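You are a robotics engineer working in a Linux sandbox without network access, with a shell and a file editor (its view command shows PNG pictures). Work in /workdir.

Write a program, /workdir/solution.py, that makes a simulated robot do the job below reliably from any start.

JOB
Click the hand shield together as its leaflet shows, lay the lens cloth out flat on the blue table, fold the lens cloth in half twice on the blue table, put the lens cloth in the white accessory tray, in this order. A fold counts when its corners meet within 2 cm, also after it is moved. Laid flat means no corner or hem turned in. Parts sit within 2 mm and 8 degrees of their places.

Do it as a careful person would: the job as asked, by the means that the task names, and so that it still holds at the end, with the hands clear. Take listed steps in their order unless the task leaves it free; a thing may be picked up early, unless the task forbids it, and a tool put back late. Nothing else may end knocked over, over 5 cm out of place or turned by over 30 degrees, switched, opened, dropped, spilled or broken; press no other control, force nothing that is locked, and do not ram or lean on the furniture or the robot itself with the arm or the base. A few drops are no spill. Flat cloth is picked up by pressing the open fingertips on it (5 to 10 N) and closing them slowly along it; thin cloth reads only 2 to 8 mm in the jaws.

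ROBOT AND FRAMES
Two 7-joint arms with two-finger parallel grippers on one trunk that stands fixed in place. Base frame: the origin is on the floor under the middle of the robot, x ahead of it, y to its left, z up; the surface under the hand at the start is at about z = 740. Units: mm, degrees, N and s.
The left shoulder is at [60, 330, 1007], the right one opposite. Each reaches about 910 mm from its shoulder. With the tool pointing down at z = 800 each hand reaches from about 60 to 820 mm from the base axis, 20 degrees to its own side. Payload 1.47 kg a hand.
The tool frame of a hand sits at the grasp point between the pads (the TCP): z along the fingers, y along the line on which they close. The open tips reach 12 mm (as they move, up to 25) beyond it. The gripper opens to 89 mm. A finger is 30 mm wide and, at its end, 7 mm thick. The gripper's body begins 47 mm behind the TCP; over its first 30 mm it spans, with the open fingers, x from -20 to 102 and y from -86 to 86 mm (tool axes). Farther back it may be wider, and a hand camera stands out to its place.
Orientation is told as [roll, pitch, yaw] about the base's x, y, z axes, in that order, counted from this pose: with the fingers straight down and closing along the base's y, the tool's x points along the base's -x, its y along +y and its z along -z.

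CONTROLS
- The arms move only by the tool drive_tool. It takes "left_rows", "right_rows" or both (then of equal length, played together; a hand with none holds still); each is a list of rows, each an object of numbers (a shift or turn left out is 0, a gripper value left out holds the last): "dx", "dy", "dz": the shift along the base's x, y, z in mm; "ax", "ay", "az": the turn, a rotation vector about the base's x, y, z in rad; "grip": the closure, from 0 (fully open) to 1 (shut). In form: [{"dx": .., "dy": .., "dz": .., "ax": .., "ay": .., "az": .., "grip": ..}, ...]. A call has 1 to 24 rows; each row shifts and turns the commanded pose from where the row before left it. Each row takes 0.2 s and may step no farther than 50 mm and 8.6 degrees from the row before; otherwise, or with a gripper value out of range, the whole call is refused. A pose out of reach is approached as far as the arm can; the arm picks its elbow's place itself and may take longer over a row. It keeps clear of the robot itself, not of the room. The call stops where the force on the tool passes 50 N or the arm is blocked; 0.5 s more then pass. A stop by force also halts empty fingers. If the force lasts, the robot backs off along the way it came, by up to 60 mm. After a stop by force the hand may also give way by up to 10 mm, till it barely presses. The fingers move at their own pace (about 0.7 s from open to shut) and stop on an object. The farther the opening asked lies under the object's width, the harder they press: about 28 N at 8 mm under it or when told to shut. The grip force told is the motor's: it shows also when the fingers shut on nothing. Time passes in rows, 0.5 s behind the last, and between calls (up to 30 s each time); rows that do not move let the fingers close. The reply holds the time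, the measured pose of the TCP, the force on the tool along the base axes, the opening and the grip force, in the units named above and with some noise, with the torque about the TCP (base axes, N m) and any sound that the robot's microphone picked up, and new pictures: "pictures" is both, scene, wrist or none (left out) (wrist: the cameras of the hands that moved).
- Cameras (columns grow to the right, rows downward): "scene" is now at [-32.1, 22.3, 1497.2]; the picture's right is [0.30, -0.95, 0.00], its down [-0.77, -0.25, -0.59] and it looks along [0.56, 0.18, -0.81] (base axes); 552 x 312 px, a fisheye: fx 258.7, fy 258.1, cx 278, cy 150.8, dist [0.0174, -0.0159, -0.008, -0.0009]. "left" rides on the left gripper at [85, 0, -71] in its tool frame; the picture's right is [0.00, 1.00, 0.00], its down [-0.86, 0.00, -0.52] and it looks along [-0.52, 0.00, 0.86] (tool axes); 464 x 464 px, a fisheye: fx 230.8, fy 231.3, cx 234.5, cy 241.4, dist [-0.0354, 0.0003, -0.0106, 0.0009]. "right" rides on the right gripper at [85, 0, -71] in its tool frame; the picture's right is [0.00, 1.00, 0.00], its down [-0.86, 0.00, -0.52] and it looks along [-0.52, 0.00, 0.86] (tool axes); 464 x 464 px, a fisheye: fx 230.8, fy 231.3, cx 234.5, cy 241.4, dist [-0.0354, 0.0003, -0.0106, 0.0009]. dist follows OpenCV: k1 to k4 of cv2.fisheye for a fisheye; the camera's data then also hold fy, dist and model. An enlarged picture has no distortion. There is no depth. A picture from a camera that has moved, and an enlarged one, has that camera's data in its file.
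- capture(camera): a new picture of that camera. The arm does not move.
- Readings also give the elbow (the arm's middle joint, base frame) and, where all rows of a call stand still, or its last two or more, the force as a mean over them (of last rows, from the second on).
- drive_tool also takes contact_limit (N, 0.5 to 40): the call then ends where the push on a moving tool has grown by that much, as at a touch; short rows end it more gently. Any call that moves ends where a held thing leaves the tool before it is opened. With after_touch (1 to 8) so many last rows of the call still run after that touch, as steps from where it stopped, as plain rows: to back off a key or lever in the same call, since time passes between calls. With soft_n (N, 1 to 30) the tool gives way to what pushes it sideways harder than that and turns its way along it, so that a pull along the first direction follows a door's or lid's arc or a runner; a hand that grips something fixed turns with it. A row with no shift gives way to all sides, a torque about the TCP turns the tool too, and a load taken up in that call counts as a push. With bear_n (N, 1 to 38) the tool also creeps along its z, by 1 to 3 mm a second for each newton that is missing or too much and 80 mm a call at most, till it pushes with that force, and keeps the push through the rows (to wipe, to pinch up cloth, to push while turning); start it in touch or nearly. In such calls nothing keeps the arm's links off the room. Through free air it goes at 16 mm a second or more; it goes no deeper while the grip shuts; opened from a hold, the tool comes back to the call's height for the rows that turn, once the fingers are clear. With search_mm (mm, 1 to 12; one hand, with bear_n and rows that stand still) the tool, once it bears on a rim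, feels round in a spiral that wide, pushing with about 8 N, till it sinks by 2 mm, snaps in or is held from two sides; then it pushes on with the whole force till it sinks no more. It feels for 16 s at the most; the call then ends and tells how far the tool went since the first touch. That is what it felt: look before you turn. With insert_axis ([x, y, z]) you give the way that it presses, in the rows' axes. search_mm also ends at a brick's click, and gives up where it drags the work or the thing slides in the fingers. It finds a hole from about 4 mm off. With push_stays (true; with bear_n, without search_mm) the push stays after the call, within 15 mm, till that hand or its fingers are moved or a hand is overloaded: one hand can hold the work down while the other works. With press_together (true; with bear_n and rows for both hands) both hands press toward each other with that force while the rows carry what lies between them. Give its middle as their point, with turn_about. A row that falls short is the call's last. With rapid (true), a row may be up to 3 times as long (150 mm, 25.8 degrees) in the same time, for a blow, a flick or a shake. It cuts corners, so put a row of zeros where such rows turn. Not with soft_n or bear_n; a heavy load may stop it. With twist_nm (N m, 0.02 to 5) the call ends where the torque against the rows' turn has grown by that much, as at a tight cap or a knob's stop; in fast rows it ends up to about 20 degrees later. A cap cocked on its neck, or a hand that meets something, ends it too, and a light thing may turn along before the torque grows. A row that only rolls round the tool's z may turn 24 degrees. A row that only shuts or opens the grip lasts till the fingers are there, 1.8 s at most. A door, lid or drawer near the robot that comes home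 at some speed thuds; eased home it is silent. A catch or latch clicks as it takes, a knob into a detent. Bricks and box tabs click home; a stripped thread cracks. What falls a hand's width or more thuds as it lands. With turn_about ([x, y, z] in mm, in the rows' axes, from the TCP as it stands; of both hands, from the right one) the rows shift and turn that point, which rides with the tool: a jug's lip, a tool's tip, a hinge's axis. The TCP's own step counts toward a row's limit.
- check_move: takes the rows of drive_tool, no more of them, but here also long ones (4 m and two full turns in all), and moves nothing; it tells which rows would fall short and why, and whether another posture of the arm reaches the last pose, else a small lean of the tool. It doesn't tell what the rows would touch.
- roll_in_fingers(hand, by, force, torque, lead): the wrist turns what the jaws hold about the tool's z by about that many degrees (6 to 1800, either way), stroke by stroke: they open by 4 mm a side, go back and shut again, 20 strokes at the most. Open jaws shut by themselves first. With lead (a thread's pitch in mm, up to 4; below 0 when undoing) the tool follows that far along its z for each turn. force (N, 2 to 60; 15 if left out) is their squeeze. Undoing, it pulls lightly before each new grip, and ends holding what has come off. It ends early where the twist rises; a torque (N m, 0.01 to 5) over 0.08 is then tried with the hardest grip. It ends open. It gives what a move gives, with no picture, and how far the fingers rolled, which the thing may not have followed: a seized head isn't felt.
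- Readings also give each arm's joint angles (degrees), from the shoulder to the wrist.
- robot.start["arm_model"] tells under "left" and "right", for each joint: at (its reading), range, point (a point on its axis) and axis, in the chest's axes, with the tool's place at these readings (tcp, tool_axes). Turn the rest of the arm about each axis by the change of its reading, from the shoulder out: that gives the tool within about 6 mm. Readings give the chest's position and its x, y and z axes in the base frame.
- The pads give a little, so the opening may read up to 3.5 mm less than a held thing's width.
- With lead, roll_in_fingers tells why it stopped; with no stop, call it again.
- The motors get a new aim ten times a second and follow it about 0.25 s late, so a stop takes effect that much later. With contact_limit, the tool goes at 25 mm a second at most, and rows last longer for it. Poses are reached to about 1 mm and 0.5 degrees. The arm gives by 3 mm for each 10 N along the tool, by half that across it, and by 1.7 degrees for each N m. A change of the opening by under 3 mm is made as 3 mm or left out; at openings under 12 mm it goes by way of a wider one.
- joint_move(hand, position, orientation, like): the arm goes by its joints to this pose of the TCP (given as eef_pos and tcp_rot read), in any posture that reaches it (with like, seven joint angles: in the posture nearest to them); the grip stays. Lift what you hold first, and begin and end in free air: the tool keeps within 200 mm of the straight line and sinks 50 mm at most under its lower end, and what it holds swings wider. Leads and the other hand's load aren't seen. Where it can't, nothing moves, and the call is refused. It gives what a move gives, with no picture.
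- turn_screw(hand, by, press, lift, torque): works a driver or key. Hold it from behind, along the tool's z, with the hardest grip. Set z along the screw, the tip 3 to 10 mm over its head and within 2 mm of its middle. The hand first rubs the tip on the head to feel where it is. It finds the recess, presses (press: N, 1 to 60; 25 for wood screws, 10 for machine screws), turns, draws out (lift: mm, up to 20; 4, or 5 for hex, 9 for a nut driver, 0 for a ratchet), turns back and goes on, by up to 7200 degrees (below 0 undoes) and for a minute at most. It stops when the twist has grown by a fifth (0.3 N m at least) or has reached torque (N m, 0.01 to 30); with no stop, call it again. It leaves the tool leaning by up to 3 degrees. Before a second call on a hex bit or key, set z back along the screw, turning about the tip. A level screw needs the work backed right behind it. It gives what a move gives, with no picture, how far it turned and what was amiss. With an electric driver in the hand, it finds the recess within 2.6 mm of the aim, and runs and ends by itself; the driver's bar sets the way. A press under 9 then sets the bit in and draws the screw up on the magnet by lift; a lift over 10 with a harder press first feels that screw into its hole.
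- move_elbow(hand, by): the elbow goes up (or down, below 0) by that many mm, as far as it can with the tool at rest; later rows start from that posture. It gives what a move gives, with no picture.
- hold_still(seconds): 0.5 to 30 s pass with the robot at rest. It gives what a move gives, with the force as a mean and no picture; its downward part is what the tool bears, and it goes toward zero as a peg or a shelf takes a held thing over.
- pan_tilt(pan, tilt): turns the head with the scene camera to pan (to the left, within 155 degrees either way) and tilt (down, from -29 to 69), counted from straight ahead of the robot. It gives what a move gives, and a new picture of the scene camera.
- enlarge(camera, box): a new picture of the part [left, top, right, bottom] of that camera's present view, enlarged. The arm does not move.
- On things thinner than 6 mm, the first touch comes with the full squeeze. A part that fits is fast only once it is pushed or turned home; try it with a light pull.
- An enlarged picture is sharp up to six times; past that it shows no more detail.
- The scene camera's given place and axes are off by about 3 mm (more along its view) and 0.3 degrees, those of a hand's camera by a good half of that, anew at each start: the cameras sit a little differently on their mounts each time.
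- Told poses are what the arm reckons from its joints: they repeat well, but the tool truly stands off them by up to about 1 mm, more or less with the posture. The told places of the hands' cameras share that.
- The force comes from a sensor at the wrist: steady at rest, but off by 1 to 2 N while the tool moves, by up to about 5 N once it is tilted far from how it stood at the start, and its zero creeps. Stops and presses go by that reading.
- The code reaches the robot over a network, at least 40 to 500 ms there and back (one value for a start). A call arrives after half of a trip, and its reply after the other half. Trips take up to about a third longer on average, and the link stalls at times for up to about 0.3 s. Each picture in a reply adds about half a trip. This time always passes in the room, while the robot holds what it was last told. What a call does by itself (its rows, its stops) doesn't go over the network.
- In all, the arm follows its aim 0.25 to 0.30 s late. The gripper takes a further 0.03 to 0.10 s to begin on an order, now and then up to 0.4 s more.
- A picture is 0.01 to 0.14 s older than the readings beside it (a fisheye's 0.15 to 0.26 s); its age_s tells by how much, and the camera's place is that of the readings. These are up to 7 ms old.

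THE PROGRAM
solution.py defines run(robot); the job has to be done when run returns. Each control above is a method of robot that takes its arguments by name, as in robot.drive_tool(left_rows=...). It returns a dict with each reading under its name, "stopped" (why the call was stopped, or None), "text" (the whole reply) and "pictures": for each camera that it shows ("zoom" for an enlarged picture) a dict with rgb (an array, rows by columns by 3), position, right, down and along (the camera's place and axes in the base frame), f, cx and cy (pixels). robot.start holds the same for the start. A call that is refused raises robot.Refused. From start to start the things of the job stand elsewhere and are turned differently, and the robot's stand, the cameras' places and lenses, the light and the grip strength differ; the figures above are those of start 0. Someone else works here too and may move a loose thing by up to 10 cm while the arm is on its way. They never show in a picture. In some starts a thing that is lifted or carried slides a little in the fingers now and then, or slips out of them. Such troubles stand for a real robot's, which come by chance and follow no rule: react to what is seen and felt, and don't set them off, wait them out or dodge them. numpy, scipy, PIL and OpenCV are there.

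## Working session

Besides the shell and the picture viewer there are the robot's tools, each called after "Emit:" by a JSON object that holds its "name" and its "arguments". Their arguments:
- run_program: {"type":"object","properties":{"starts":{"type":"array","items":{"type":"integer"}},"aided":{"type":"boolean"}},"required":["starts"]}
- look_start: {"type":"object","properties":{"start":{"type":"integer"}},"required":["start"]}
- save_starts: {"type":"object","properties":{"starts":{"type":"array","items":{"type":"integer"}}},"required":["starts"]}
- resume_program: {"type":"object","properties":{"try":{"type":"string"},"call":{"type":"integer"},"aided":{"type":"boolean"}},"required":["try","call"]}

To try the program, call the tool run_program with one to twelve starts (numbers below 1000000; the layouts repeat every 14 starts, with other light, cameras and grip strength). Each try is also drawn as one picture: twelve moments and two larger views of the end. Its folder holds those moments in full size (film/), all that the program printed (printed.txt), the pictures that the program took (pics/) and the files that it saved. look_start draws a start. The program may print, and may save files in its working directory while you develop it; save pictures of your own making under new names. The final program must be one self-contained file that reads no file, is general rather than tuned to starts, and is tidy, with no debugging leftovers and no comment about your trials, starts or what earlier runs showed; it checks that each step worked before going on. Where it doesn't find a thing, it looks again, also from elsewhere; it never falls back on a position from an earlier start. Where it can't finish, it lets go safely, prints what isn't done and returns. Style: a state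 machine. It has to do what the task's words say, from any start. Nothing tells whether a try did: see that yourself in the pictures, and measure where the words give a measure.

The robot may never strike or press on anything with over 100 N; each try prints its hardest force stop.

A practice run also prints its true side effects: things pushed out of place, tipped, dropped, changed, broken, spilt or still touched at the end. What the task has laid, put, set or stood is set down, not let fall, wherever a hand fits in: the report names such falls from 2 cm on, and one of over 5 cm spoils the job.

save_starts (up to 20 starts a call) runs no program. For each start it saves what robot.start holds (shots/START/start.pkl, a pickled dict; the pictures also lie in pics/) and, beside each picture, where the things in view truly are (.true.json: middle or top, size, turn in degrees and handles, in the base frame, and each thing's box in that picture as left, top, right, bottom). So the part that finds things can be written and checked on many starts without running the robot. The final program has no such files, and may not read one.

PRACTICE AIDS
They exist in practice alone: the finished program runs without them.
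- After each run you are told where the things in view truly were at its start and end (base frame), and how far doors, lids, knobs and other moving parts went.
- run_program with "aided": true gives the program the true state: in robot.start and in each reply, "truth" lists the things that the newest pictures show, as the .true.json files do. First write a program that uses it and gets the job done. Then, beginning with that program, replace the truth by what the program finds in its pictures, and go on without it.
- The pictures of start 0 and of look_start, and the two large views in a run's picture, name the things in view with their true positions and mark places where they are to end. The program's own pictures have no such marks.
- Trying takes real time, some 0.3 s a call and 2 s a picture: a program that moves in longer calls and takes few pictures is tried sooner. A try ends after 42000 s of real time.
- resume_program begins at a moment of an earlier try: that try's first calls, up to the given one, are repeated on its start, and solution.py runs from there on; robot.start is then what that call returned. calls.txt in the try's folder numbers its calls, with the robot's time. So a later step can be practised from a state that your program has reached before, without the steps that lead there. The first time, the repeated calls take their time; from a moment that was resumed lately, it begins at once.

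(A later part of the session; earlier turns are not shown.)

View /workdir/pics/m.png

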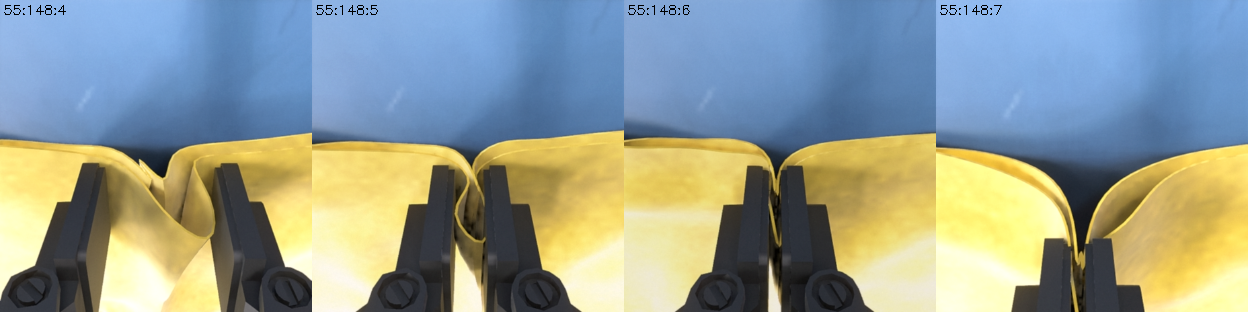

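```bash
cd /workdir/dev; cat cloth0.py
```

```text
# ---------------------------------------------------------------- seeing the cloth

SIDE = 300.0


def yellow(rgb):
    r, g, b = shades(rgb)
    return (g - b > 0.16 * g + 4) & (g > 0.7 * r) & (r > 0.95 * g) & ((g - b > 0.36 * g) | (r > 245))


def across(way):
    """A quarter turn to the right."""
    return np.array([way[1], -way[0]])


class Shape:
    """The cloth's outline in a plan."""

    def __init__(self, plan, allowed=True, glare=6.0):
        self.plan = plan
        r, g, b = shades(plan.rgb)
        washed_out = (r - b > -8) & (np.minimum(r, g) > max(205, 0.94 * np.percentile(g, 98))) & (glare > 10)
        sure = biggest(ndimage.binary_opening((yellow(plan.rgb) | washed_out) & plan.seen & allowed, iterations=2))
        pale = (((r - b > 4) & (g > 0.7 * r)) | (np.minimum(r, g) > 248)) & plan.seen & allowed
        self.mask = ndimage.binary_fill_holes(ndimage.binary_dilation(sure, iterations=int(glare / plan.step), mask=pale | sure))
        self.area = self.mask.sum() * plan.step ** 2
        if self.area < 200:
            raise Trouble("the cloth is not in view")
        contours = cv2.findContours(self.mask.astype(np.uint8), cv2.RETR_EXTERNAL, cv2.CHAIN_APPROX_NONE)[0]
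        self.outline = plan.place(max(contours, key=len)[:, 0])
        self.middle = self.centre_of(self.mask)

    def centre_of(self, mask):
        return np.array([self.plan.x[mask].mean(), self.plan.y[mask].mean()])

    def within(self, point, radius):
        return self.mask & (np.hypot(self.plan.x - point[0], self.plan.y - point[1]) < radius)

    def extreme(self, way, near=(0, 0), radius=np.inf):
        """The point of the outline that lies farthest along a way."""
        distance = np.linalg.norm(self.outline - near, axis=1)
        points = self.outline[distance <= max(radius, distance.min() + 10)]
        return points[np.argmax(points @ way)]

    def inward(self, tip):
        return unit(self.centre_of(self.within(tip, 45)) - tip)

    def gap(self, point):
        """How far a point lies outside the cloth."""
        return max(0.0, -cv2.pointPolygonTest(self.outline.astype(np.float32), tuple(map(float, point)), True))

    def rectangle(self):
        """The corners of the rectangle on which the sides lie: near right, near left, far left, far right."""
        slant = wrap(cv2.minAreaRect(self.outline.astype(np.float32))[2], 90)
        for _ in range(3):
            axes = np.array([heading(slant), heading(slant + 90)])
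            local = (self.outline - self.middle) @ axes.T
            ends, turns, weights = np.zeros((2, 2)), [], []
            for k, j in np.ndindex(2, 2):
                along, out = local[:, 1 - k], local[:, k]
                side = (np.abs(along) < 0.7 * np.abs(along).max()) & ((2 * j - 1) * out > 0.5 * ((2 * j - 1) * out).max())
                if side.sum() < 10:
                    raise Trouble("the cloth has no four sides")
                ends[k, j] = np.median(out[side])
                turns.append(np.polyfit(along[side], out[side], 1)[0] * (2 * k - 1))
                weights.append(float(side.sum()) ** 2)
            slant += math.degrees(np.average(turns, weights=weights))
        return np.array([self.middle + [ends[0, i], ends[1, j]] @ axes for i, j in ((0, 0), (0, 1), (1, 1), (1, 0))])

    def misfit(self, corners):
        """How far the cloth stays short of a rectangle's corners and sides, and how far it sticks out of it."""
        sides = [self.gap(a + s * (b - a)) for a, b in zip(corners, np.roll(corners, 1, 0)) for s in np.linspace(0.15, 0.85, 12)]
        out = -min(cv2.pointPolygonTest(corners.astype(np.float32), tuple(map(float, p)), True) for p in self.outline[::3])
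        return max(self.gap(corner) for corner in corners), max(sides), out

    def middles(self, corners):
        """The points of the right and the left side that lie halfway between the near and the far hem."""
        axes = np.array([unit(corners[3] - corners[0]), unit(corners[1] - corners[0])])
        ahead, aside = axes @ (self.outline - corners[0]).T
        depth, width, _ = measures(corners)
        points = []
        for inside in (aside, width - aside):
            lane = np.abs(inside - 30) < 15
            half = (np.median(ahead[lane & (ahead < depth / 2)]) + np.median(ahead[lane & (ahead > depth / 2)])) / 2
            points.append(corners[0] + [half, np.median(aside[(np.abs(ahead - half) < 25) & (inside < 40)])] @ axes)
        return points

    def foothold(self, target, opening, yaw, lean, allowed):
        """The place nearest to the target at which the low edges of both fingertips stand on the cloth."""
        plan = self.plan
        reach = int((opening / 2 + 16) / plan.step)
        grid = np.moveaxis(np.mgrid[-reach:reach + 1, -reach:reach + 1], 0, 2) * plan.step
        ahead, aside = grid @ heading(yaw - 180) * np.sign(lean), grid @ heading(yaw + 90)
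        cost = np.where(self.mask & allowed, np.hypot(plan.x - target[0], plan.y - target[1]), np.inf)
        for finger in (aside - opening / 2, -aside - opening / 2):
            sole = ((ahead >= -2) & (ahead <= 6) & (finger >= -2) & (finger <= 7)).astype(np.float32)
            cover = cv2.filter2D(self.mask.astype(np.float32), -1, sole / sole.sum(), borderType=cv2.BORDER_CONSTANT)
            cost += 90 * np.maximum(0.92 - cover, 0)
        cell = np.unravel_index(cost.argmin(), cost.shape)
        if np.isinf(cost[cell]):
            raise Trouble("the fingertips find no room on the cloth")
        return np.array([plan.x[cell], plan.y[cell]])


def measures(corners):
    """A rectangle's depth, width and slant."""
    return length(corners[3] - corners[0]), length(corners[1] - corners[0]), bearing(corners[3] - corners[0])


def hem_near(pic, point, outward):
    """Where a close picture shows the hem that passes near a point."""
    outs, asides = np.arange(-14, 14, 0.2), np.arange(-16, 17.0)
    spots = at(point, TABLE + 1.5) + outs[:, None, None] * at(outward, 0) + asides[:, None] * at(across(outward), 0)
    r, _, b = (shade.reshape(spots.shape[:2]) for shade in colours(pic, spots.reshape(-1, 3)))
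    fall = -ndimage.gaussian_filter1d(r - b, 2, axis=0, order=1)
    out = np.median(outs[fall.argmax(0)])
    return point + out * outward if np.median(fall.max(0)) > 3 and abs(out) < 9 else point


class OpenCorner:
    """Where the layers of the folded cloth end at its open corner, from a close view."""

    def __init__(self, shape, outward):
        plan, self.outward = shape.plan, outward
        sigma, millimetre = 0.45 / plan.step, round(1 / plan.step)
        xx, yy, xy = (ndimage.gaussian_filter(plan.rgb.astype(np.float32), (sigma, sigma, 0), order=order)
                      for order in ((2, 0, 0), (0, 2, 0), (1, 1, 0)))
        hems = (np.abs(xx + yy) / 2 + np.hypot((xx - yy) / 2, xy)).sum(2)
        layer = biggest(ndimage.binary_opening(shape.mask & (hems < 2.6 * np.median(hems[shape.mask])), iterations=millimetre))
        if not layer.any():
            raise Trouble("the top layer is not to be made out")
        spots = np.column_stack([plan.x[layer], plan.y[layer]])
        tip = spots[np.argmax(spots @ outward)]
        sides = np.array([heading(bearing(outward) + side) for side in (-45, 45)])
        beyond = ((spots[np.linalg.norm(spots - tip, axis=1) < 30] - tip) @ sides.T).max(0)
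        self.curl = max(0.0, beyond.sum() * math.sqrt(0.5) - 4)
        self.top = tip + 2 * outward + (beyond @ sides if self.curl else 0)
        out = shape.outline @ outward
        peaks = shape.outline[(out == ndimage.maximum_filter1d(out, 6 * millimetre + 1, mode="wrap")) & (out > out.max() - 24)]
        self.lower = [peak for peak in peaks if 5 < length(peak - self.top) < 45]

    @property
    def scatter(self):
        """How far apart the corners lie."""
        corners = [self.top - 2.5 * self.curl * self.outward, *(self.lower or [self.top])]
        return max(length(a - b) for a in corners for b in corners)

    @property
    def shortfall(self):
        """The way from the top layer's corner to the others."""
        return np.mean(self.lower or [self.top], 0) - self.top


# ---------------------------------------------------------------- handling cloth

TIP = 25.0
WRIST_REACH = 622.0


def stance(tip, yaw, lean=0.0, toward=0.0):
    """How a hand stands: the middle of its fingertips, its yaw, and its lean as a vector."""
    return np.r_[tip, yaw, lean * heading(toward)]


def shifted(place, dx=0.0, dy=0.0, dz=0.0):
    return place + [dx, dy, dz, 0, 0, 0]


def axes_at(place):
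    return tool(place[3], length(place[4:]), bearing(place[4:]))


def azimuth(arm, point):
    return bearing(np.asarray(point[:2]) - arm.model.shoulder[:2])


def wrist_distance(arm, tip, along):
    flange = tip - 272 * along - arm.model.shoulder
    return length(flange - 76 * unit(flange - along * (flange @ along)))


def pose_at(arm, place):
    """The tool's position and axes for a stance, leant outward as far as the reach asks for."""
    best = None
    for extra in range(70):
        axes = axes_at(place + np.r_[0, 0, 0, 0, extra * heading(azimuth(arm, place))])
        distance = wrist_distance(arm, place[:3], axes[:, 2])
        if best is None or distance < best[0] - 0.3:
            best = distance, axes
        if distance <= WRIST_REACH:
            break
    return place[:3] - TIP * best[1][:, 2], best[1]


def tip_of(arm):
    return arm.aim + TIP * arm.aim_axes[:, 2]


def stance_from(tip, axes, yaw):
    """The stance with these axes, its yaw told within half a turn of this one."""
    lean, toward = math.degrees(math.acos(min(1, -axes[2, 2]))), bearing(axes[:, 2])
    upright = turn(at(heading(toward - 90), 0), -lean) @ axes[:, 0]
    return stance(tip, yaw + wrap(bearing(upright) + 180 - yaw), lean, toward)


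def stance_of(arm, yaw=230.0):
    return stance_from(tip_of(arm), arm.aim_axes, yaw)


def footing(arm, contact, yaw, lean):
    """The stance in which the low edge of the fingertips stands on the contact. A positive lean raises the camera."""
    ways = [(yaw, lean)]
    if lean > 0:  # for more reach, it leans farther and then turns outward
        swing = np.clip(wrap(azimuth(arm, contact) + 180 - yaw), -15, 15)
        ways += [(yaw, more) for more in range(lean + 1, 49)] + [(yaw + share * swing, 48) for share in np.linspace(0, 1, 16)]
    for yaw, lean in ways:
        place = stance(at(contact, TABLE) + 14 * np.sign(lean) * tool(yaw, lean, yaw - 180)[:, 0], yaw, lean, yaw - 180)
        if wrist_distance(arm, place[:3], axes_at(place)[:, 2]) <= WRIST_REACH - 1:
            break
    return place


def follow(paths, speed=220.0, opening=None, **options):
    """Take each hand through its stances, the hands in step."""
    plan = {arm: [] for arm in paths}
    last = {arm: stance_of(arm, path[0][3]) for arm, path in paths.items()}
    for goals in zip(*paths.values()):
        legs = {arm: goal - last[arm] for arm, goal in zip(paths, goals)}
        count = max(math.ceil(max(length(leg[:3]) / (0.2 * speed), length(leg[3:]) / 7.8, 1)) for leg in legs.values())
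        for share in np.arange(1, count + 1) / count:
            poses = {arm: pose_at(arm, last[arm] + share * leg) for arm, leg in legs.items()}
            parts = max(math.ceil(max(length(position - arm.aim) / 49.5, length(rotvec(axes @ arm.aim_axes.T)) / 0.148, 1))
                        for arm, (position, axes) in poses.items())
            for arm, pose in poses.items():
                plan[arm] += arm.rows(*pose, opening, count=parts)
        last = dict(zip(paths, goals))
    return next(iter(paths)).rig.drive(plan, **options)


def poised(place, opening, height=4.0):
    """The stance that holds the opened fingertips so high over their place; they shorten as they open."""
    short = TIP - np.interp(opening, [0, 28, 51, 63, 75, 88], [24.7, 25.2, 22.9, 20.6, 17.6, 12.6])
    return shifted(place, *(short * axes_at(place)[:, 2] + height * UP))


def press(plan, force):
    """Bear down on the table while the rows play."""
    next(iter(plan)).rig.drive(plan, bear_n=force, insert_axis=[0, 0, -1])


def press_evenly(arms, force):
    """Bear down with open fingers, and tilt each hand until its two fingertips share the load."""
    unloaded = {arm: (arm.force, arm.torque) for arm in arms}
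    press({arm: 3 * [{}] for arm in arms}, force)
    for _ in range(2):
        plan = {}
        for arm, (no_force, no_torque) in unloaded.items():
            load, side = arm.force - no_force, unit(at(arm.axes[:, 1], 0))
            axis = np.cross(UP, side)
            off_centre = ((TABLE - arm.position[2]) * (load @ side) - (arm.torque - no_torque) @ axis) / max(load[2], 4)
            if abs(off_centre) > 3:
                plan[arm] = arm.rows(axes=turn(axis, np.clip(-off_centre / (0.9 * arm.opening), -1, 1)) @ arm.aim_axes) + 3 * [{}]
        if plan:
            press({arm: plan.get(arm, []) for arm in arms}, force)


def reaches(arm, point):
    """Whether the hand can stand on a point of the table."""
    place = footing(arm, point, 180 + azimuth(arm, point), 47)
    return wrist_distance(arm, place[:3], axes_at(place)[:, 2]) <= WRIST_REACH + 3


def has_cloth(arm):
    return 0.25 < arm.opening < 20 and arm.reading("grasp_force") > 1


def settle(places, opening):
    """Bring the opened fingertips down to just over their places."""
    follow({arm: [poised(place, opening, 28), poised(place, opening)] for arm, place in places.items()}, opening=opening)


def shut(arms):
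    arms[0].rig.drive({arm: [{"grip": 1.0}, {}] for arm in arms})


def pinch(places, opening):
    """Press the open fingertips on the cloth, close them along it and lift a little: the hands that have got too little."""
    arms = list(places)
    settle(places, opening)
    press_evenly(arms, 8)
    with suppress(Slip):
        shut(arms)
        arms[0].rig.drive({arm: arm.rows(arm.aim + 12 * UP, count=2) for arm in arms})
    for arm in arms:
        arm.sync()
    return [arm for arm in arms if arm.opening < 1.2]


def rub(arm, place, opening, shift, spin=0.0, force=3.0):
    """Press lightly on the cloth, and move what the fingers stand on."""
    follow({arm: [shifted(place, dz=60)]}, opening=opening)
    settle({arm: place}, opening)
    press({arm: 3 * [{}]}, force)
    press({arm: arm.rows(arm.aim + at(shift, 0), turn(UP, spin) @ arm.aim_axes, speed=90 if length(shift) > 20 else 25) + [{}]}, force)
    arm.move(arm.aim + 35 * UP)


def let_go(arms, opening=26.0):
    """Open a little, draw the fingers off along themselves and rise."""
    arms[0].rig.drive({arm: arm.rows(opening=opening) + [{}] + arm.rows(arm.aim - 30 * arm.aim_axes[:, 2], speed=80)
                       + arm.rows(arm.aim + 40 * UP) for arm in arms})


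def look_over(arm, point, height):
    """Hold the hand's camera high over a point."""
    for lean in (6, 12, 20, 28, 36):
        axes = tool(180, lean, 0)
        position = at(point, TABLE + height) - axes @ CAMERA_IN_TOOL + [0.7 * height * math.tan(math.radians(8 - lean)), 0, 0]
        if wrist_distance(arm, position + TIP * axes[:, 2], axes[:, 2]) <= WRIST_REACH:
            break
    arm.travel(position, axes)
    return arm.look()
```

```bash
cd /workdir/dev; cat cloth.py
```

```text
# ---------------------------------------------------------------- the lens cloth

STAGGER = 5.0


class Cloth:
    """Spreading the lens cloth, folding it and drawing it into the tray."""

    def __init__(self, rig, zone, tray):
        self.rig, self.zone, self.tray, self.left, self.right = rig, zone, tray, rig.left, rig.right
        self.outward = azimuth(self.right, zone(60, 60))
        self.shape, self.corners, self.slack = None, None, 0

    # ---- looking

    def clear_right(self):
        """Take the right hand out of the picture and out of the left arm's way."""
        now, zone = stance_of(self.right), self.zone
        if now[1] > zone(0, -200)[1] or now[2] < TABLE + 200:
            follow({self.right: [shifted(now, dy=-25, dz=max(0, TABLE + 115 - now[2])), stance(zone(10, -150, 150), now[3], 15, 90)]})
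            self.right.travel(*pose_at(self.right, stance(zone(10, -230, 250), 225)))

    def survey(self):
        """Find the cloth's outline from high up, and the rectangle that it fills, if there is one."""
        for u, v in ((170, 195), (130, 420), (120, 60)):
            plan = Plan(look_over(self.left, self.zone(u, v), 350), self.zone(u, v), 235, TABLE + 2)
            with suppress(Trouble):
                self.shape = Shape(plan, (plan.y > self.zone(0, -25)[1]) & (plan.x > self.zone(-25, 0)[0]))
                if self.shape.area > 5000:
                    break
        else:
            raise Trouble("the cloth is not in sight")
        self.corners = None
        with suppress(Trouble):
            corners = self.shape.rectangle()
            if abs(self.shape.area / np.prod(measures(corners)[:2]) - 1) < 0.13:
                self.corners = corners

    def see(self, arm, point, half):
        """The cloth round a point, as this hand's camera shows it from nearby."""
        arm.drive(STILL[:1])
        close = half < 80
        plan = Plan(arm.look(square(point, half, TABLE) if close else None), point, half + 10, TABLE + 2, 0.5 if close else 1.0)
        free = (plan.y > self.zone(0, 3)[1]) & (plan.x > self.zone(-12, 0)[0]) & (self.tray.distance(np.dstack([plan.x, plan.y])) > 0)
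        return Shape(plan, free if close else plan.y > self.zone(0, 3)[1], 20 if close else 6)

    def fills(self, depths, widths, slack):
        """Whether the cloth fills a rectangle with sides in these ranges."""
        if self.corners is None:
            return False
        depth, width, _ = measures(self.corners)
        return depths[0] <= depth <= depths[1] and widths[0] <= width <= widths[1] and np.less(self.shape.misfit(self.corners), slack).all()

    @property
    def overhangs(self):
        return self.shape.outline[:, 0].min() < self.zone(-3, 0)[0]

    @property
    def spread_out(self):
        return self.shape.area > 0.5 * SIDE ** 2 and self.fills((170, 320), (215, 320), 50)

    @property
    def flat(self):
        slack = self.slack
        return self.fills((293 - slack, 305), (288 - slack, 303), (9 + slack, 7 + slack / 2, 7 + slack / 2)) and not self.overhangs

    @property
    def halved(self):
        return self.fills((289, 304), (140, 154), (14, 10, 10))

    @property
    def quartered(self):
        return self.fills((135, 172), (135, 172), 22)

    @property
    def side_turned_in(self):
        return not self.fills((225, 320), (280, 308), (30, 20, 20))

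    @property
    def placed(self):
        """Whether the spread cloth lies where both hands can work on it."""
        corners = self.corners
        grasp = (corners[0] + corners[3]) / 2 + [0, 14] if self.flat else corners[0] + 16
        return (not self.overhangs and reaches(self.right, grasp) and abs(measures(corners)[2]) < 18
                and (corners > self.zone(0, 12)).all() and (corners < self.zone(350, 385)).all())

    @property
    def stowed(self):
        pic = self.tray.find()
        self.shape = Shape(Plan(pic, self.tray.pose.origin, 200, TABLE + 8), glare=2)
        self.corners = self.shape.rectangle()
        return self.quartered and self.tray.distance(self.shape.outline).max() < 0

    # ---- holding

    @property
    def span(self):
        return length(tip_of(self.left) - tip_of(self.right))

    def check_hold(self, arms):
        if not all(map(has_cloth, arms)):
            raise Slip("the cloth has slipped from the fingers")

    def both(self, pairs, speed=220.0):
        """Take the right and the left hand through pairs of stances."""
        follow({self.right: [pair[0] for pair in pairs], self.left: [pair[1] for pair in pairs]}, speed)

    def lifted(self, by):
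        return [shifted(stance_of(arm), dz=by) for arm in (self.right, self.left)]

    def foothold(self, arm, shape, target, opening, yaw, lean):
        """The stance for a pinch near a target, with the fingers clear of the front edge, the board and the tray."""
        places = np.dstack([shape.plan.x, shape.plan.y])
        soles = np.array([places + side * (opening / 2 + 8) * heading(yaw + 90) for side in (-1, 0, 1)])
        soles = np.concatenate([soles, soles + 30 * np.sign(lean) * heading(yaw - 180)])
        rim = self.tray.distance(soles)
        room = (soles[:3, ..., 0].min(0) > self.zone(4, 0)[0]) & (soles[..., 1].min(0) > self.zone(0, 11)[1])
        room &= (rim.min(0) > 10) | (rim.max(0) < -14)
        return footing(arm, shape.foothold(target, opening, yaw, lean, room), yaw, lean)

    def take_corners(self, goals):
        """Pinch corners after a closer look. Goals tell for each hand the corner, the way into the cloth, its yaw and its lean."""
        for opening in (41, 48, 56):
            follow({arm: [shifted(footing(arm, tip + 25 * inward, yaw, lean), dz=95)] for arm, (tip, inward, yaw, lean) in goals.items()},
                   opening=opening)
            places = {}
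            for arm, (tip, inward, yaw, lean) in goals.items():
                shape = self.see(arm, tip + 15 * inward, 60)
                tip = shape.extreme(-inward, tip, 40)
                places[arm], goals[arm] = self.foothold(arm, shape, tip, opening, yaw, lean), (tip, shape.inward(tip), yaw, lean)
            goals = {arm: goals[arm] for arm in pinch(places, opening)}
            if not goals:
                return
        raise Trouble("the fingers have not caught the corner")

    def corner(self, way):
        """The outline's corner toward a bearing, and the way into the cloth from there."""
        tip = self.shape.extreme(heading(way))
        return tip, self.shape.inward(tip)

    def set_down(self):
        """Bring what the hands hold over the table, let go of it and take the right hand away."""
        held = {arm: stance_of(arm) for arm in self.rig.arms if has_cloth(arm)}
        if held:
            ahead = max(0, self.zone(270, 0)[0] - max(place[0] for place in held.values()))
            follow({arm: [shifted(place, dz=max(0, TABLE + 50 - place[2])), shifted(place, ahead, dz=TABLE + 48 - place[2])]
                    for arm, place in held.items()}, 170)
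        low = [arm for arm in self.rig.arms if tip_of(arm)[2] < TABLE + 80]
        if low:
            let_go(low, 45)
        self.clear_right()

    # ---- spreading

    def pair(self, u, v, height, span, lean, yaws=(0, 180)):
        """The stances of the two hands with a hem between them along the front edge."""
        lean = min(lean, np.interp(self.zone.origin[0], [325, 365], [45, 27]))  # close to the trunk, it keeps the arms apart
        return (stance(self.zone(u, v, height), 180 + self.outward + yaws[0], lean, self.outward),
                stance(self.zone(u, v + span, height), yaws[1]))

    def stretch(self):
        """Move the left hand away from the right until the hem between them is taut."""
        left = self.left
        self.check_hold(self.rig.arms)
        taut = left.move(left.aim + [0, max(262 - self.span, 1), 0], speed=60, contact_limit=3.0)["stopped"]
        return self.span - (6 if taut else 0)

    def comb(self, taut=True, yaws=(0, 180), far=290):
        """Hang the cloth beyond the front edge and draw it over that edge, which opens what is turned in."""
        span = np.clip(self.span - 8, 175, 255 if taut else 320)
        self.both([self.pair(20, 55, 290, span, 42, yaws), self.pair(-48, 55, 285, span, 45, yaws)])
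        span = self.stretch() if taut else span
        self.both([self.pair(*step, span, lean, yaws) for *step, lean in ((-48, 50, 100, 42), (0, 45, 58, 30), (far, 40, 48, 25))], 170)
        self.check_hold(self.rig.arms)
        return span

    def loose_end(self, other, toward):
        """The stance for a pinch at the cloth's outermost end, at the one across from it, or at the one toward a bearing."""
        shape, zone = self.shape, self.zone
        out = shape.outline - shape.middle
        reach = np.linalg.norm(out, axis=1) - np.maximum(shape.outline[:, 0] - zone(275, 0)[0], 0)
        if other:
            reach[out @ out[reach.argmax()] > 0] = 0
        tip = shape.outline[reach.argmax()] if toward is None else shape.extreme(heading(toward))
        if shape.area > 0.57 * SIDE ** 2:  # held at a corner, it would hang with two corners together
            tip = shape.extreme(across(unit(shape.middle - tip)), tip, 85)
        places = [self.foothold(self.left, shape, tip, 42, yaw, lean) for yaw in range(120, 300, 30) for lean in (8, -8)]
        return min(places, key=lambda place: length(place[:2] - tip) + max(0, place[0] + 105 * heading(place[3] - 180)[0] - zone(370, 0)[0]))

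    def trail(self, other, toward):
        """Lift the cloth by a loose end and draw it over the front edge, so that a corner comes last."""
        left, zone, place = self.left, self.zone, self.loose_end(other, toward)
        follow({left: [shifted(place, dz=110)]}, opening=42)
        if pinch({left: place}, 42):
            raise Trouble("the fingers have not caught the cloth")
        follow({left: [shifted(place, dz=220)] + [stance(zone(*step), 180) for step in (
            (0, 70, 400), (-60, 30, 380), (-60, 25, 140), (0, 25, 60), (195, 90, 60))]})
        self.check_hold([left])

    def take_tail(self):
        """Draw the trailing cloth on until its last corner lies on the table, and take that with the right hand."""
        left, right, zone = self.left, self.right, self.zone
        follow({right: [stance(zone(*step), 180 + self.outward, 35, self.outward) for step in ((-10, -100, 150), (0, 15, 115))]}, opening=45)
        for _ in range(7):
            shape = self.see(right, zone(80, 95), 120)
            tip = shape.outline[np.argmax(np.linalg.norm(shape.outline - tip_of(left)[:2], axis=1))]
            short = shape.outline[:, 0].min() < zone(14, 0)[0]
            if not short and tip[1] > zone(0, 30)[1]:
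                break
            step = at(28 * heading(25 if short else 70), 36 if short else 0)
            follow({left: [shifted(stance_of(left), *step)]}, 120)
        self.check_hold([left])
        distance, height = length(tip - tip_of(left)[:2]), tip_of(left)[2] - TABLE
        if distance < 145 or distance + 0.75 * height < 235 or not reaches(right, tip + 18 * shape.inward(tip)):
            raise Trouble("no corner trails within reach")
        self.take_corners({right: (tip, shape.inward(tip), 180 + self.outward, 25)})
        if right.opening > 2.65:
            raise Trouble("more than one corner trails")

    def take_next_corner(self):
        """Comb the cloth out, and change the left hand over to the corner that then trails."""
        self.both([self.lifted(50)])
        self.comb(taut=False)
        let_go([self.left], 45)
        self.survey()
        tip, inward = self.corner(-165)
        distance = length(tip - tip_of(self.right)[:2])
        if distance < 135:
            raise Trouble("the cloth is still doubled")
        if distance < 195:
            follow({self.right: [shifted(stance_of(self.right), dy=-10, dz=85)]})
        self.take_corners({self.left: (tip, inward, 180 + np.clip(bearing(inward), -60 if distance > 195 else 0, 45), 12)})
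        follow({self.left: [shifted(stance_of(self.left), dy=max(0, 200 - distance), dz=30)]})

    def spread(self):
        """Comb the cloth out from two neighbouring corners and leave it on the table."""
        self.both([self.lifted(50)])
        self.comb()
        self.set_down()

    def lay_back(self, dab):
        """Lift the cloth by its near corners, lay it toward the robot and let them hang over the front edge.

        With dab, the far hem is first laid down the other way round, which opens it where it is turned under.
        """
        slant, yaws = measures(self.corners)[2], (0, 135)
        self.take_corners({self.right: (*self.corner(slant - 135), 180 + self.outward, 20), self.left: (*self.corner(slant + 135), 135, 12)})
        span = self.span - 4
        self.both([self.lifted(40)])
        self.both([self.pair(150, 48, 220, span, 25, yaws), self.pair(235, 48, 315, span, 25, yaws)])
        span = self.stretch()
        if dab:
            self.both([self.pair(*step, span, 25, yaws) for step in ((90, 48, 310), (140, 48, 270), (250, 48, 140))], 150)
            self.rig.drive({self.left: STILL * 4})
        self.both([self.pair(275, 48, 315, span, 25, yaws)])
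        self.both([self.pair(*step, span, lean, yaws) for *step, lean in ((220, 48, 280, 25), (0, 52, 58, 33), (-48, 52, 14, 38))], 150)
        self.rig.drive({arm: arm.rows(opening=45) + STILL[:1] + arm.rows(arm.aim + [-8, 0, 90]) for arm in self.rig.arms})
        self.clear_right()

    def turn_round(self):
        """Lift the cloth by its right side and comb it out from there, which turns it by a quarter."""
        slant = measures(self.corners)[2]
        self.take_corners({self.right: (*self.corner(slant - 135), 170 + self.outward, 20), self.left: (*self.corner(slant - 45), 135, 12)})
        span = self.span - 12
        right = stance(self.zone(30, 50, 250), 190 + self.outward, 40, self.outward)
        self.both([self.lifted(120), (right, stance(right[:3] + at(span * heading(45), 0), 180))])
        self.comb(yaws=(15, 225), far=285)
        self.set_down()

    def slide(self):
        """Slide the spread cloth to the middle of the zone, drawing it on the line that also turns it straight."""
        depth, width, slant = measures(self.corners)
        axes, centre = np.array([heading(slant), heading(slant + 90)]), self.corners.mean(0)
        hidden = max(0, SIDE - 6 - depth) if self.overhangs else 0
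        shift = self.zone(22 + depth / 2 + hidden, 36 + width / 2) - centre
        moment = -math.radians(slant) * (0.38 * SIDE) ** 2
        if length(shift) < abs(moment) / 190:
            shift = abs(moment) / 190 * unit(shift + [10, 0])
        line = centre + np.clip(moment / length(shift), -95, 95) * across(unit(shift)) + np.arange(200.0)[:, None] * unit(shift)
        beyond = np.maximum(np.abs((line - centre) @ axes.T) - [depth / 2 - 28, width / 2 - 50], 0).sum(1)
        contact = line[np.flatnonzero(beyond <= beyond.min())[-1]]
        contact = np.maximum(contact, self.zone(22, 60))
        rub(self.left, stance(at(contact, TABLE), 180 + slant), 70, shift + math.radians(slant) * across(contact - centre), -slant)

    # ---- folding

    def crease(self, grip, u, v, height, way=90.0, pitch=90.0, roll=0.0):
        """The stances of the two hands that hold a crease from this point of the zone along a bearing."""
        span, pitches = grip
        return [stance_from(at(self.zone(u, v) + far * heading(way), TABLE + height + 14 * math.sin(math.radians(abs(lean)))),
                            turn(at(heading(way), 0), roll) @ tool(way + 180, lean, way), way + 180)
                for far, lean in ((0, min(pitch, pitches[0])), (span, pitches[1]))]

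    def hang(self, way, v):
        """Lift the crease and draw the two halves over the front edge. Tells the hands' distance and their leans."""
        held = self.lifted(0)
        grip = length(held[1][:2] - held[0][:2]) - 2, [place[4:] @ heading(way) for place in held]
        self.both([self.lifted(135), self.crease(grip, 60, v, 160), self.crease(grip, -48, v, 155)], 140)
        self.check_hold(self.rig.arms)
        self.both([self.crease(grip, -48, v, 85), self.crease(grip, 15, v, 68)], 110)
        return grip

    def fold_once(self):
        """Lift the cloth by both ends of its middle line, lay the halves on each other and swing them round to the board."""
        right, left = self.right, self.left
        a, b = self.shape.middles(self.corners) - STAGGER * unit(self.corners[3] - self.corners[0])
        line, way = unit(b - a), bearing(b - a)
        places = {right: footing(right, a + 14 * line, way + 180, 30), left: footing(left, b - 8 * line, way + 180, -12)}
        follow({arm: [shifted(place, dz=110)] for arm, place in places.items()})
        if pinch(places, 40):
            raise Trouble("the fingers have not caught the cloth")
        grip = self.hang(way, 95)
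        self.both([self.crease(grip, *step) for step in (
            (55, 95, 45, 84), (70, 95, 28, 70), (72, 95, 20, 55, 40), (68, 90, 16, 42, 36, 10),
            (66, 83, 14, 30, 30, 18), (66, 70, 12, 17, 20, 22), (56, 60, 11, 10, 15, 22), (44, 48, 10, 7, 12, 22))], 130)
        let_go(self.rig.arms)
        self.clear_right()

    def fold_again(self):
        """The same with the strip, which is laid straight ahead. Only at the very hem do the fingers catch both layers."""
        right, left = self.right, self.left
        a, b = self.shape.middles(self.corners)
        line, way = unit(b - a), bearing(b - a)
        place, over = footing(right, a + max(14, self.zone(0, 60)[1] - a[1]) * line, way + 180, 47), footing(left, b, way + 180, 3)
        follow({right: 2 * [shifted(place, dz=110)], left: [shifted(over, dz=130), shifted(over, dz=30)]}, opening=40)
        left.drive(STILL[:1])
        hem = hem_near(left.look(square(b, 30, TABLE)), b, line)
        if pinch({right: place, left: footing(left, hem - 5 * line, way + 180, -12)}, 40):
            raise Trouble("the fingers have not caught the cloth")
        grip = self.hang(way, 55)
        self.both([self.crease(grip, 130, 55, 26), self.crease(grip, 178, 55, 11)], 110)
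        let_go(self.rig.arms)
        self.clear_right()

    def open_corner(self, in_tray):
        """Look closely at the corner of the folded cloth where its own four corners meet."""
        floor, (near, far) = TABLE + 3 * in_tray, self.corners[[1, 3]]
        outward, axes = (unit(far - near), tool(180)) if in_tray else (unit(near - far), tool(270))
        tip = self.shape.extreme(outward)
        self.left.travel(at(tip + 70 * outward, floor + 150) - axes @ CAMERA_IN_TOOL, axes, 0)
        centre = tip - 20 * outward
        plan = Plan(self.left.look(square(centre, 34, floor)), centre, 34, floor + 3, 0.3)
        return OpenCorner(Shape(plan, glare=0.5 if in_tray else 20), outward)

    def smooth(self, corner, in_tray, force=3.0):
        """Push the top layer's corner toward the others, and stroke it flat."""
        left, floor = self.left, TABLE + 3 * in_tray
        if length(corner.shortfall) > 7:
            rub(left, stance(at(corner.top - 30 * corner.outward, floor + 4), 225), 0, corner.shortfall, force=force)
        goal = corner.top + corner.shortfall
        follow({left: [stance(at(goal - out * corner.outward, floor + height), 225) for out, height in ((45, 30), (45, 7), (6, 7))]}, 100)
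        press({left: STILL}, 3)
        left.move(left.aim + 50 * UP)

    def stow(self):
        """Draw the folded cloth by its closed corner, which ties all layers, round to the tray and in along its diagonal."""
        left, zone, tray = self.left, self.zone, self.tray.pose
        way = bearing(self.corners[3] - self.corners[1])
        place = footing(left, self.corners[3] - 27 * heading(way), way + 180, -6)
        left.travel(*pose_at(left, shifted(place, dz=90)))
        if pinch({left: place}, 46):
            raise Trouble("the fingers have not caught the cloth")
        entry = heading(tray.yaw + 135)
        start, end = place[:2], tray.origin[:2] + 58 * entry
        knots = np.array([start, start + 95 * heading(way + 50), zone(305, 150), zone(305, 290), end - 250 * entry, end])
        points = interpolate.BSpline([0, 0, 0, 0, 0.35, 0.6, 1, 1, 1, 1], knots, 3)(np.linspace(0, 1, 33))
        path = []
        for before, point in zip(points, points[1:]):
            way += math.degrees(length(point - before) / 121 * math.sin(math.radians(bearing(point - before) - way)))
            height = np.interp(length(point - end), [0, 110, 190, 260, 330], [18, 36, 50, 50, 24])
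            path.append(stance(at(point, TABLE + height), way + 180, 6, way + 180))
        follow({left: path}, 160)
        self.check_hold([left])
        press({left: [{}, {}, {"grip": grip_for(50)}, {}]}, 3)
        left.move(left.aim + 80 * UP)
```

```bash
cd /workdir/dev; cat top.py
```

```text
# ---------------------------------------------------------------- the job

SHIELD_STATES = "PREPARE SURVEY_BOARD FIND_PART STAND_GRIP_UP PICK_PART LINE_UP SEAT_PART CHECK_PART CLEAR_HANDS".split()
CLOTH_STATES = "JUDGE_CLOTH SPREAD_CLOTH LAY_BACK TURN_CLOTH SLIDE_CLOTH FOLD_ONCE FOLD_AGAIN STOW_CLOTH FREE_CLOTH".split()
State = Enum("State", SHIELD_STATES + ["MAKE_ROOM"] + CLOTH_STATES + ["RETURN_TRAY", "WITHDRAW", "DONE"])
CLOTH_STEPS = ("lay the lens cloth out flat", "fold it in half", "fold it in half again", "put it in the tray")
PATIENCE = 2600.0


class Job:
    """The state machine. Each state is the method of its name, which gives the next state or raises a Trouble."""

    def __init__(self, robot):
        self.rig = Rig(robot)
        self.shield = self.tray = self.cloth = None
        self.troubles = Counter()
        self.tries = self.rounds = self.slides = self.cloth_steps = 0
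        self.passes, self.open_corner = [], None

    def run(self):
        state = State.PREPARE
        while state is not State.DONE:
            try:
                state = getattr(self, state.name.lower())()
            except (Trouble, self.rig.robot.Refused) as trouble:
                print(f"{state.name}: {trouble}")
                self.troubles[state] += 1
                state = self.recover(state)
        undone = self.undone()
        print("Not done: " + "; ".join(undone) if undone else "The job is done.")

    def recover(self, state):
        """The state that follows a trouble."""
        if state.name in SHIELD_STATES:
            if self.troubles.total() > 30:
                return State.WITHDRAW
            if state is State.PREPARE:
                return state
            again = state in (State.LINE_UP, State.SEAT_PART) and self.shield.holding and not self.rig.snapped
            return State.LINE_UP if again and self.tries < 3 else State.CLEAR_HANDS
        if state.name in CLOTH_STATES:
            lost = max(self.troubles[State.JUDGE_CLOTH], self.troubles[State.FREE_CLOTH]) > 5
            return State.RETURN_TRAY if lost else State.FREE_CLOTH
        if self.troubles[state] < 3:
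            return state
        return {State.MAKE_ROOM: State.RETURN_TRAY, State.RETURN_TRAY: State.WITHDRAW, State.WITHDRAW: State.DONE}[state]

    def undone(self):
        steps = [f"put in the {part.model.name}" for part in (self.shield.todo if self.shield else PARTS)]
        steps += CLOTH_STEPS[self.cloth_steps:]
        if self.tray and self.tray.home and not self.tray.stands_at(self.tray.home):
            steps.append("put the tray back")
        return steps

    # ---- the hand shield

    def prepare(self):
        for arm in self.rig.arms:
            calibrate(arm)
        self.shield = Shield(self.rig)
        self.shield.helper.park()
        return State.SURVEY_BOARD

    def survey_board(self):
        if self.troubles.total() >= 22:
            return State.WITHDRAW
        self.shield.survey()
        self.shield.check()
        return self.next_part()

    def next_part(self):
        return State.FIND_PART if self.shield.todo else State.MAKE_ROOM

    def find_part(self):
        self.shield.find()
        return State.STAND_GRIP_UP if self.shield.part.model is GRIP and self.shield.found.tilt > 45 else State.PICK_PART

    def stand_grip_up(self):
        self.shield.stand_up()
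        return State.SURVEY_BOARD

    def pick_part(self):
        self.tries = 0
        return State.SEAT_PART if self.shield.pick() else State.LINE_UP

    def line_up(self):
        tries, self.tries = self.tries, 3
        if not self.shield.size_up():
            raise Trouble("the part has slid in the fingers")
        self.shield.line_up()
        self.tries = tries + 1
        self.shield.enter()
        return State.SEAT_PART

    def seat_part(self):
        self.shield.seat()
        return State.CHECK_PART

    def check_part(self):
        if not self.shield.check():
            raise Trouble("the part does not sit in its place")
        return self.next_part()

    def clear_hands(self):
        shield = self.shield
        for arm in (shield.arm, shield.helper):
            if arm.loaded and not self.rig.snapped and not (arm is shield.arm and shield.helper.loaded):
                shield.put_back(arm)
            elif arm.position[2] < 1000:
                shield.let_go(arm)
            if arm is shield.helper or shield.helper.loaded:
                arm.park()
        return State.SURVEY_BOARD

    # ---- the lens cloth

    def make_room(self):
        rig = self.rig
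        rig.right.park()
        if self.cloth is None:
            zone = Zone(rig.left, self.shield.outline)
            self.tray = Tray(rig, zone)
            self.cloth = Cloth(rig, zone, self.tray)
        self.tray.slide_to(self.tray.aside)
        return State.JUDGE_CLOTH

    def judge_cloth(self):
        """Look at the cloth and choose what brings it nearer to lying flat."""
        cloth, self.cloth_steps = self.cloth, 0
        if self.rig.last["t"] > PATIENCE:
            return State.RETURN_TRAY
        cloth.survey()
        cloth.slack = min(len(self.passes), 4)
        self.troubles[State.JUDGE_CLOTH] = self.troubles[State.FREE_CLOTH] = 0
        if cloth.spread_out and not cloth.placed and self.slides < 4:
            return State.SLIDE_CLOTH
        self.slides = 0
        if cloth.flat:
            self.cloth_steps = 1
            return State.FOLD_ONCE
        if not cloth.spread_out or len(self.passes) >= 6:
            return State.SPREAD_CLOTH
        laid = [State.LAY_BACK] * (1 if cloth.side_turned_in else 2)
        return State.TURN_CLOTH if self.passes[-len(laid):] == laid else State.LAY_BACK

    def spread_cloth(self):
        toward, self.open_corner = self.open_corner, None
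        self.rounds, self.passes = self.rounds + 1, []
        self.cloth.trail(self.rounds % 2 == 0, toward)
        self.cloth.take_tail()
        self.cloth.take_next_corner()
        self.cloth.spread()
        return State.JUDGE_CLOTH

    def lay_back(self):
        self.passes.append(State.LAY_BACK)
        self.cloth.lay_back(dab=self.passes[-2:] == 2 * [State.LAY_BACK])
        return State.JUDGE_CLOTH

    def turn_cloth(self):
        self.passes.append(State.TURN_CLOTH)
        self.cloth.turn_round()
        return State.JUDGE_CLOTH

    def slide_cloth(self):
        self.slides += 1
        self.cloth.slide()
        return State.JUDGE_CLOTH

    def fold_once(self):
        self.passes = []
        self.cloth.fold_once()
        self.open_corner = 135
        self.cloth.survey()
        if not self.cloth.halved:
            raise Trouble("the halves do not lie on each other")
        self.cloth_steps = 2
        return State.FOLD_AGAIN

    def fold_again(self):
        self.cloth.fold_again()
        self.tray.slide_to(self.tray.aside)
        self.cloth.survey()
        if not self.cloth.quartered:
            raise Trouble("the quarters do not lie on each other")
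        self.cloth_steps = 3
        return State.STOW_CLOTH

    def stow_cloth(self):
        self.cloth.stow()
        self.open_corner = -45
        if not self.cloth.stowed:
            raise Trouble("the cloth does not lie folded in the tray")
        self.cloth_steps = 4
        return State.RETURN_TRAY

    def free_cloth(self):
        self.cloth.set_down()
        return State.JUDGE_CLOTH

    def return_tray(self):
        if self.tray and self.tray.home:
            self.tray.slide_to(self.tray.home)
        return State.WITHDRAW

    def withdraw(self):
        for arm in self.rig.arms:
            if arm.position[2] < TABLE + 120:
                arm.drive(arm.rows(opening=min(arm.opening + 12, 88)) + arm.rows(arm.aim + 90 * UP))
            arm.park()
        return State.DONE


def run(robot):
    Job(robot).run()
```

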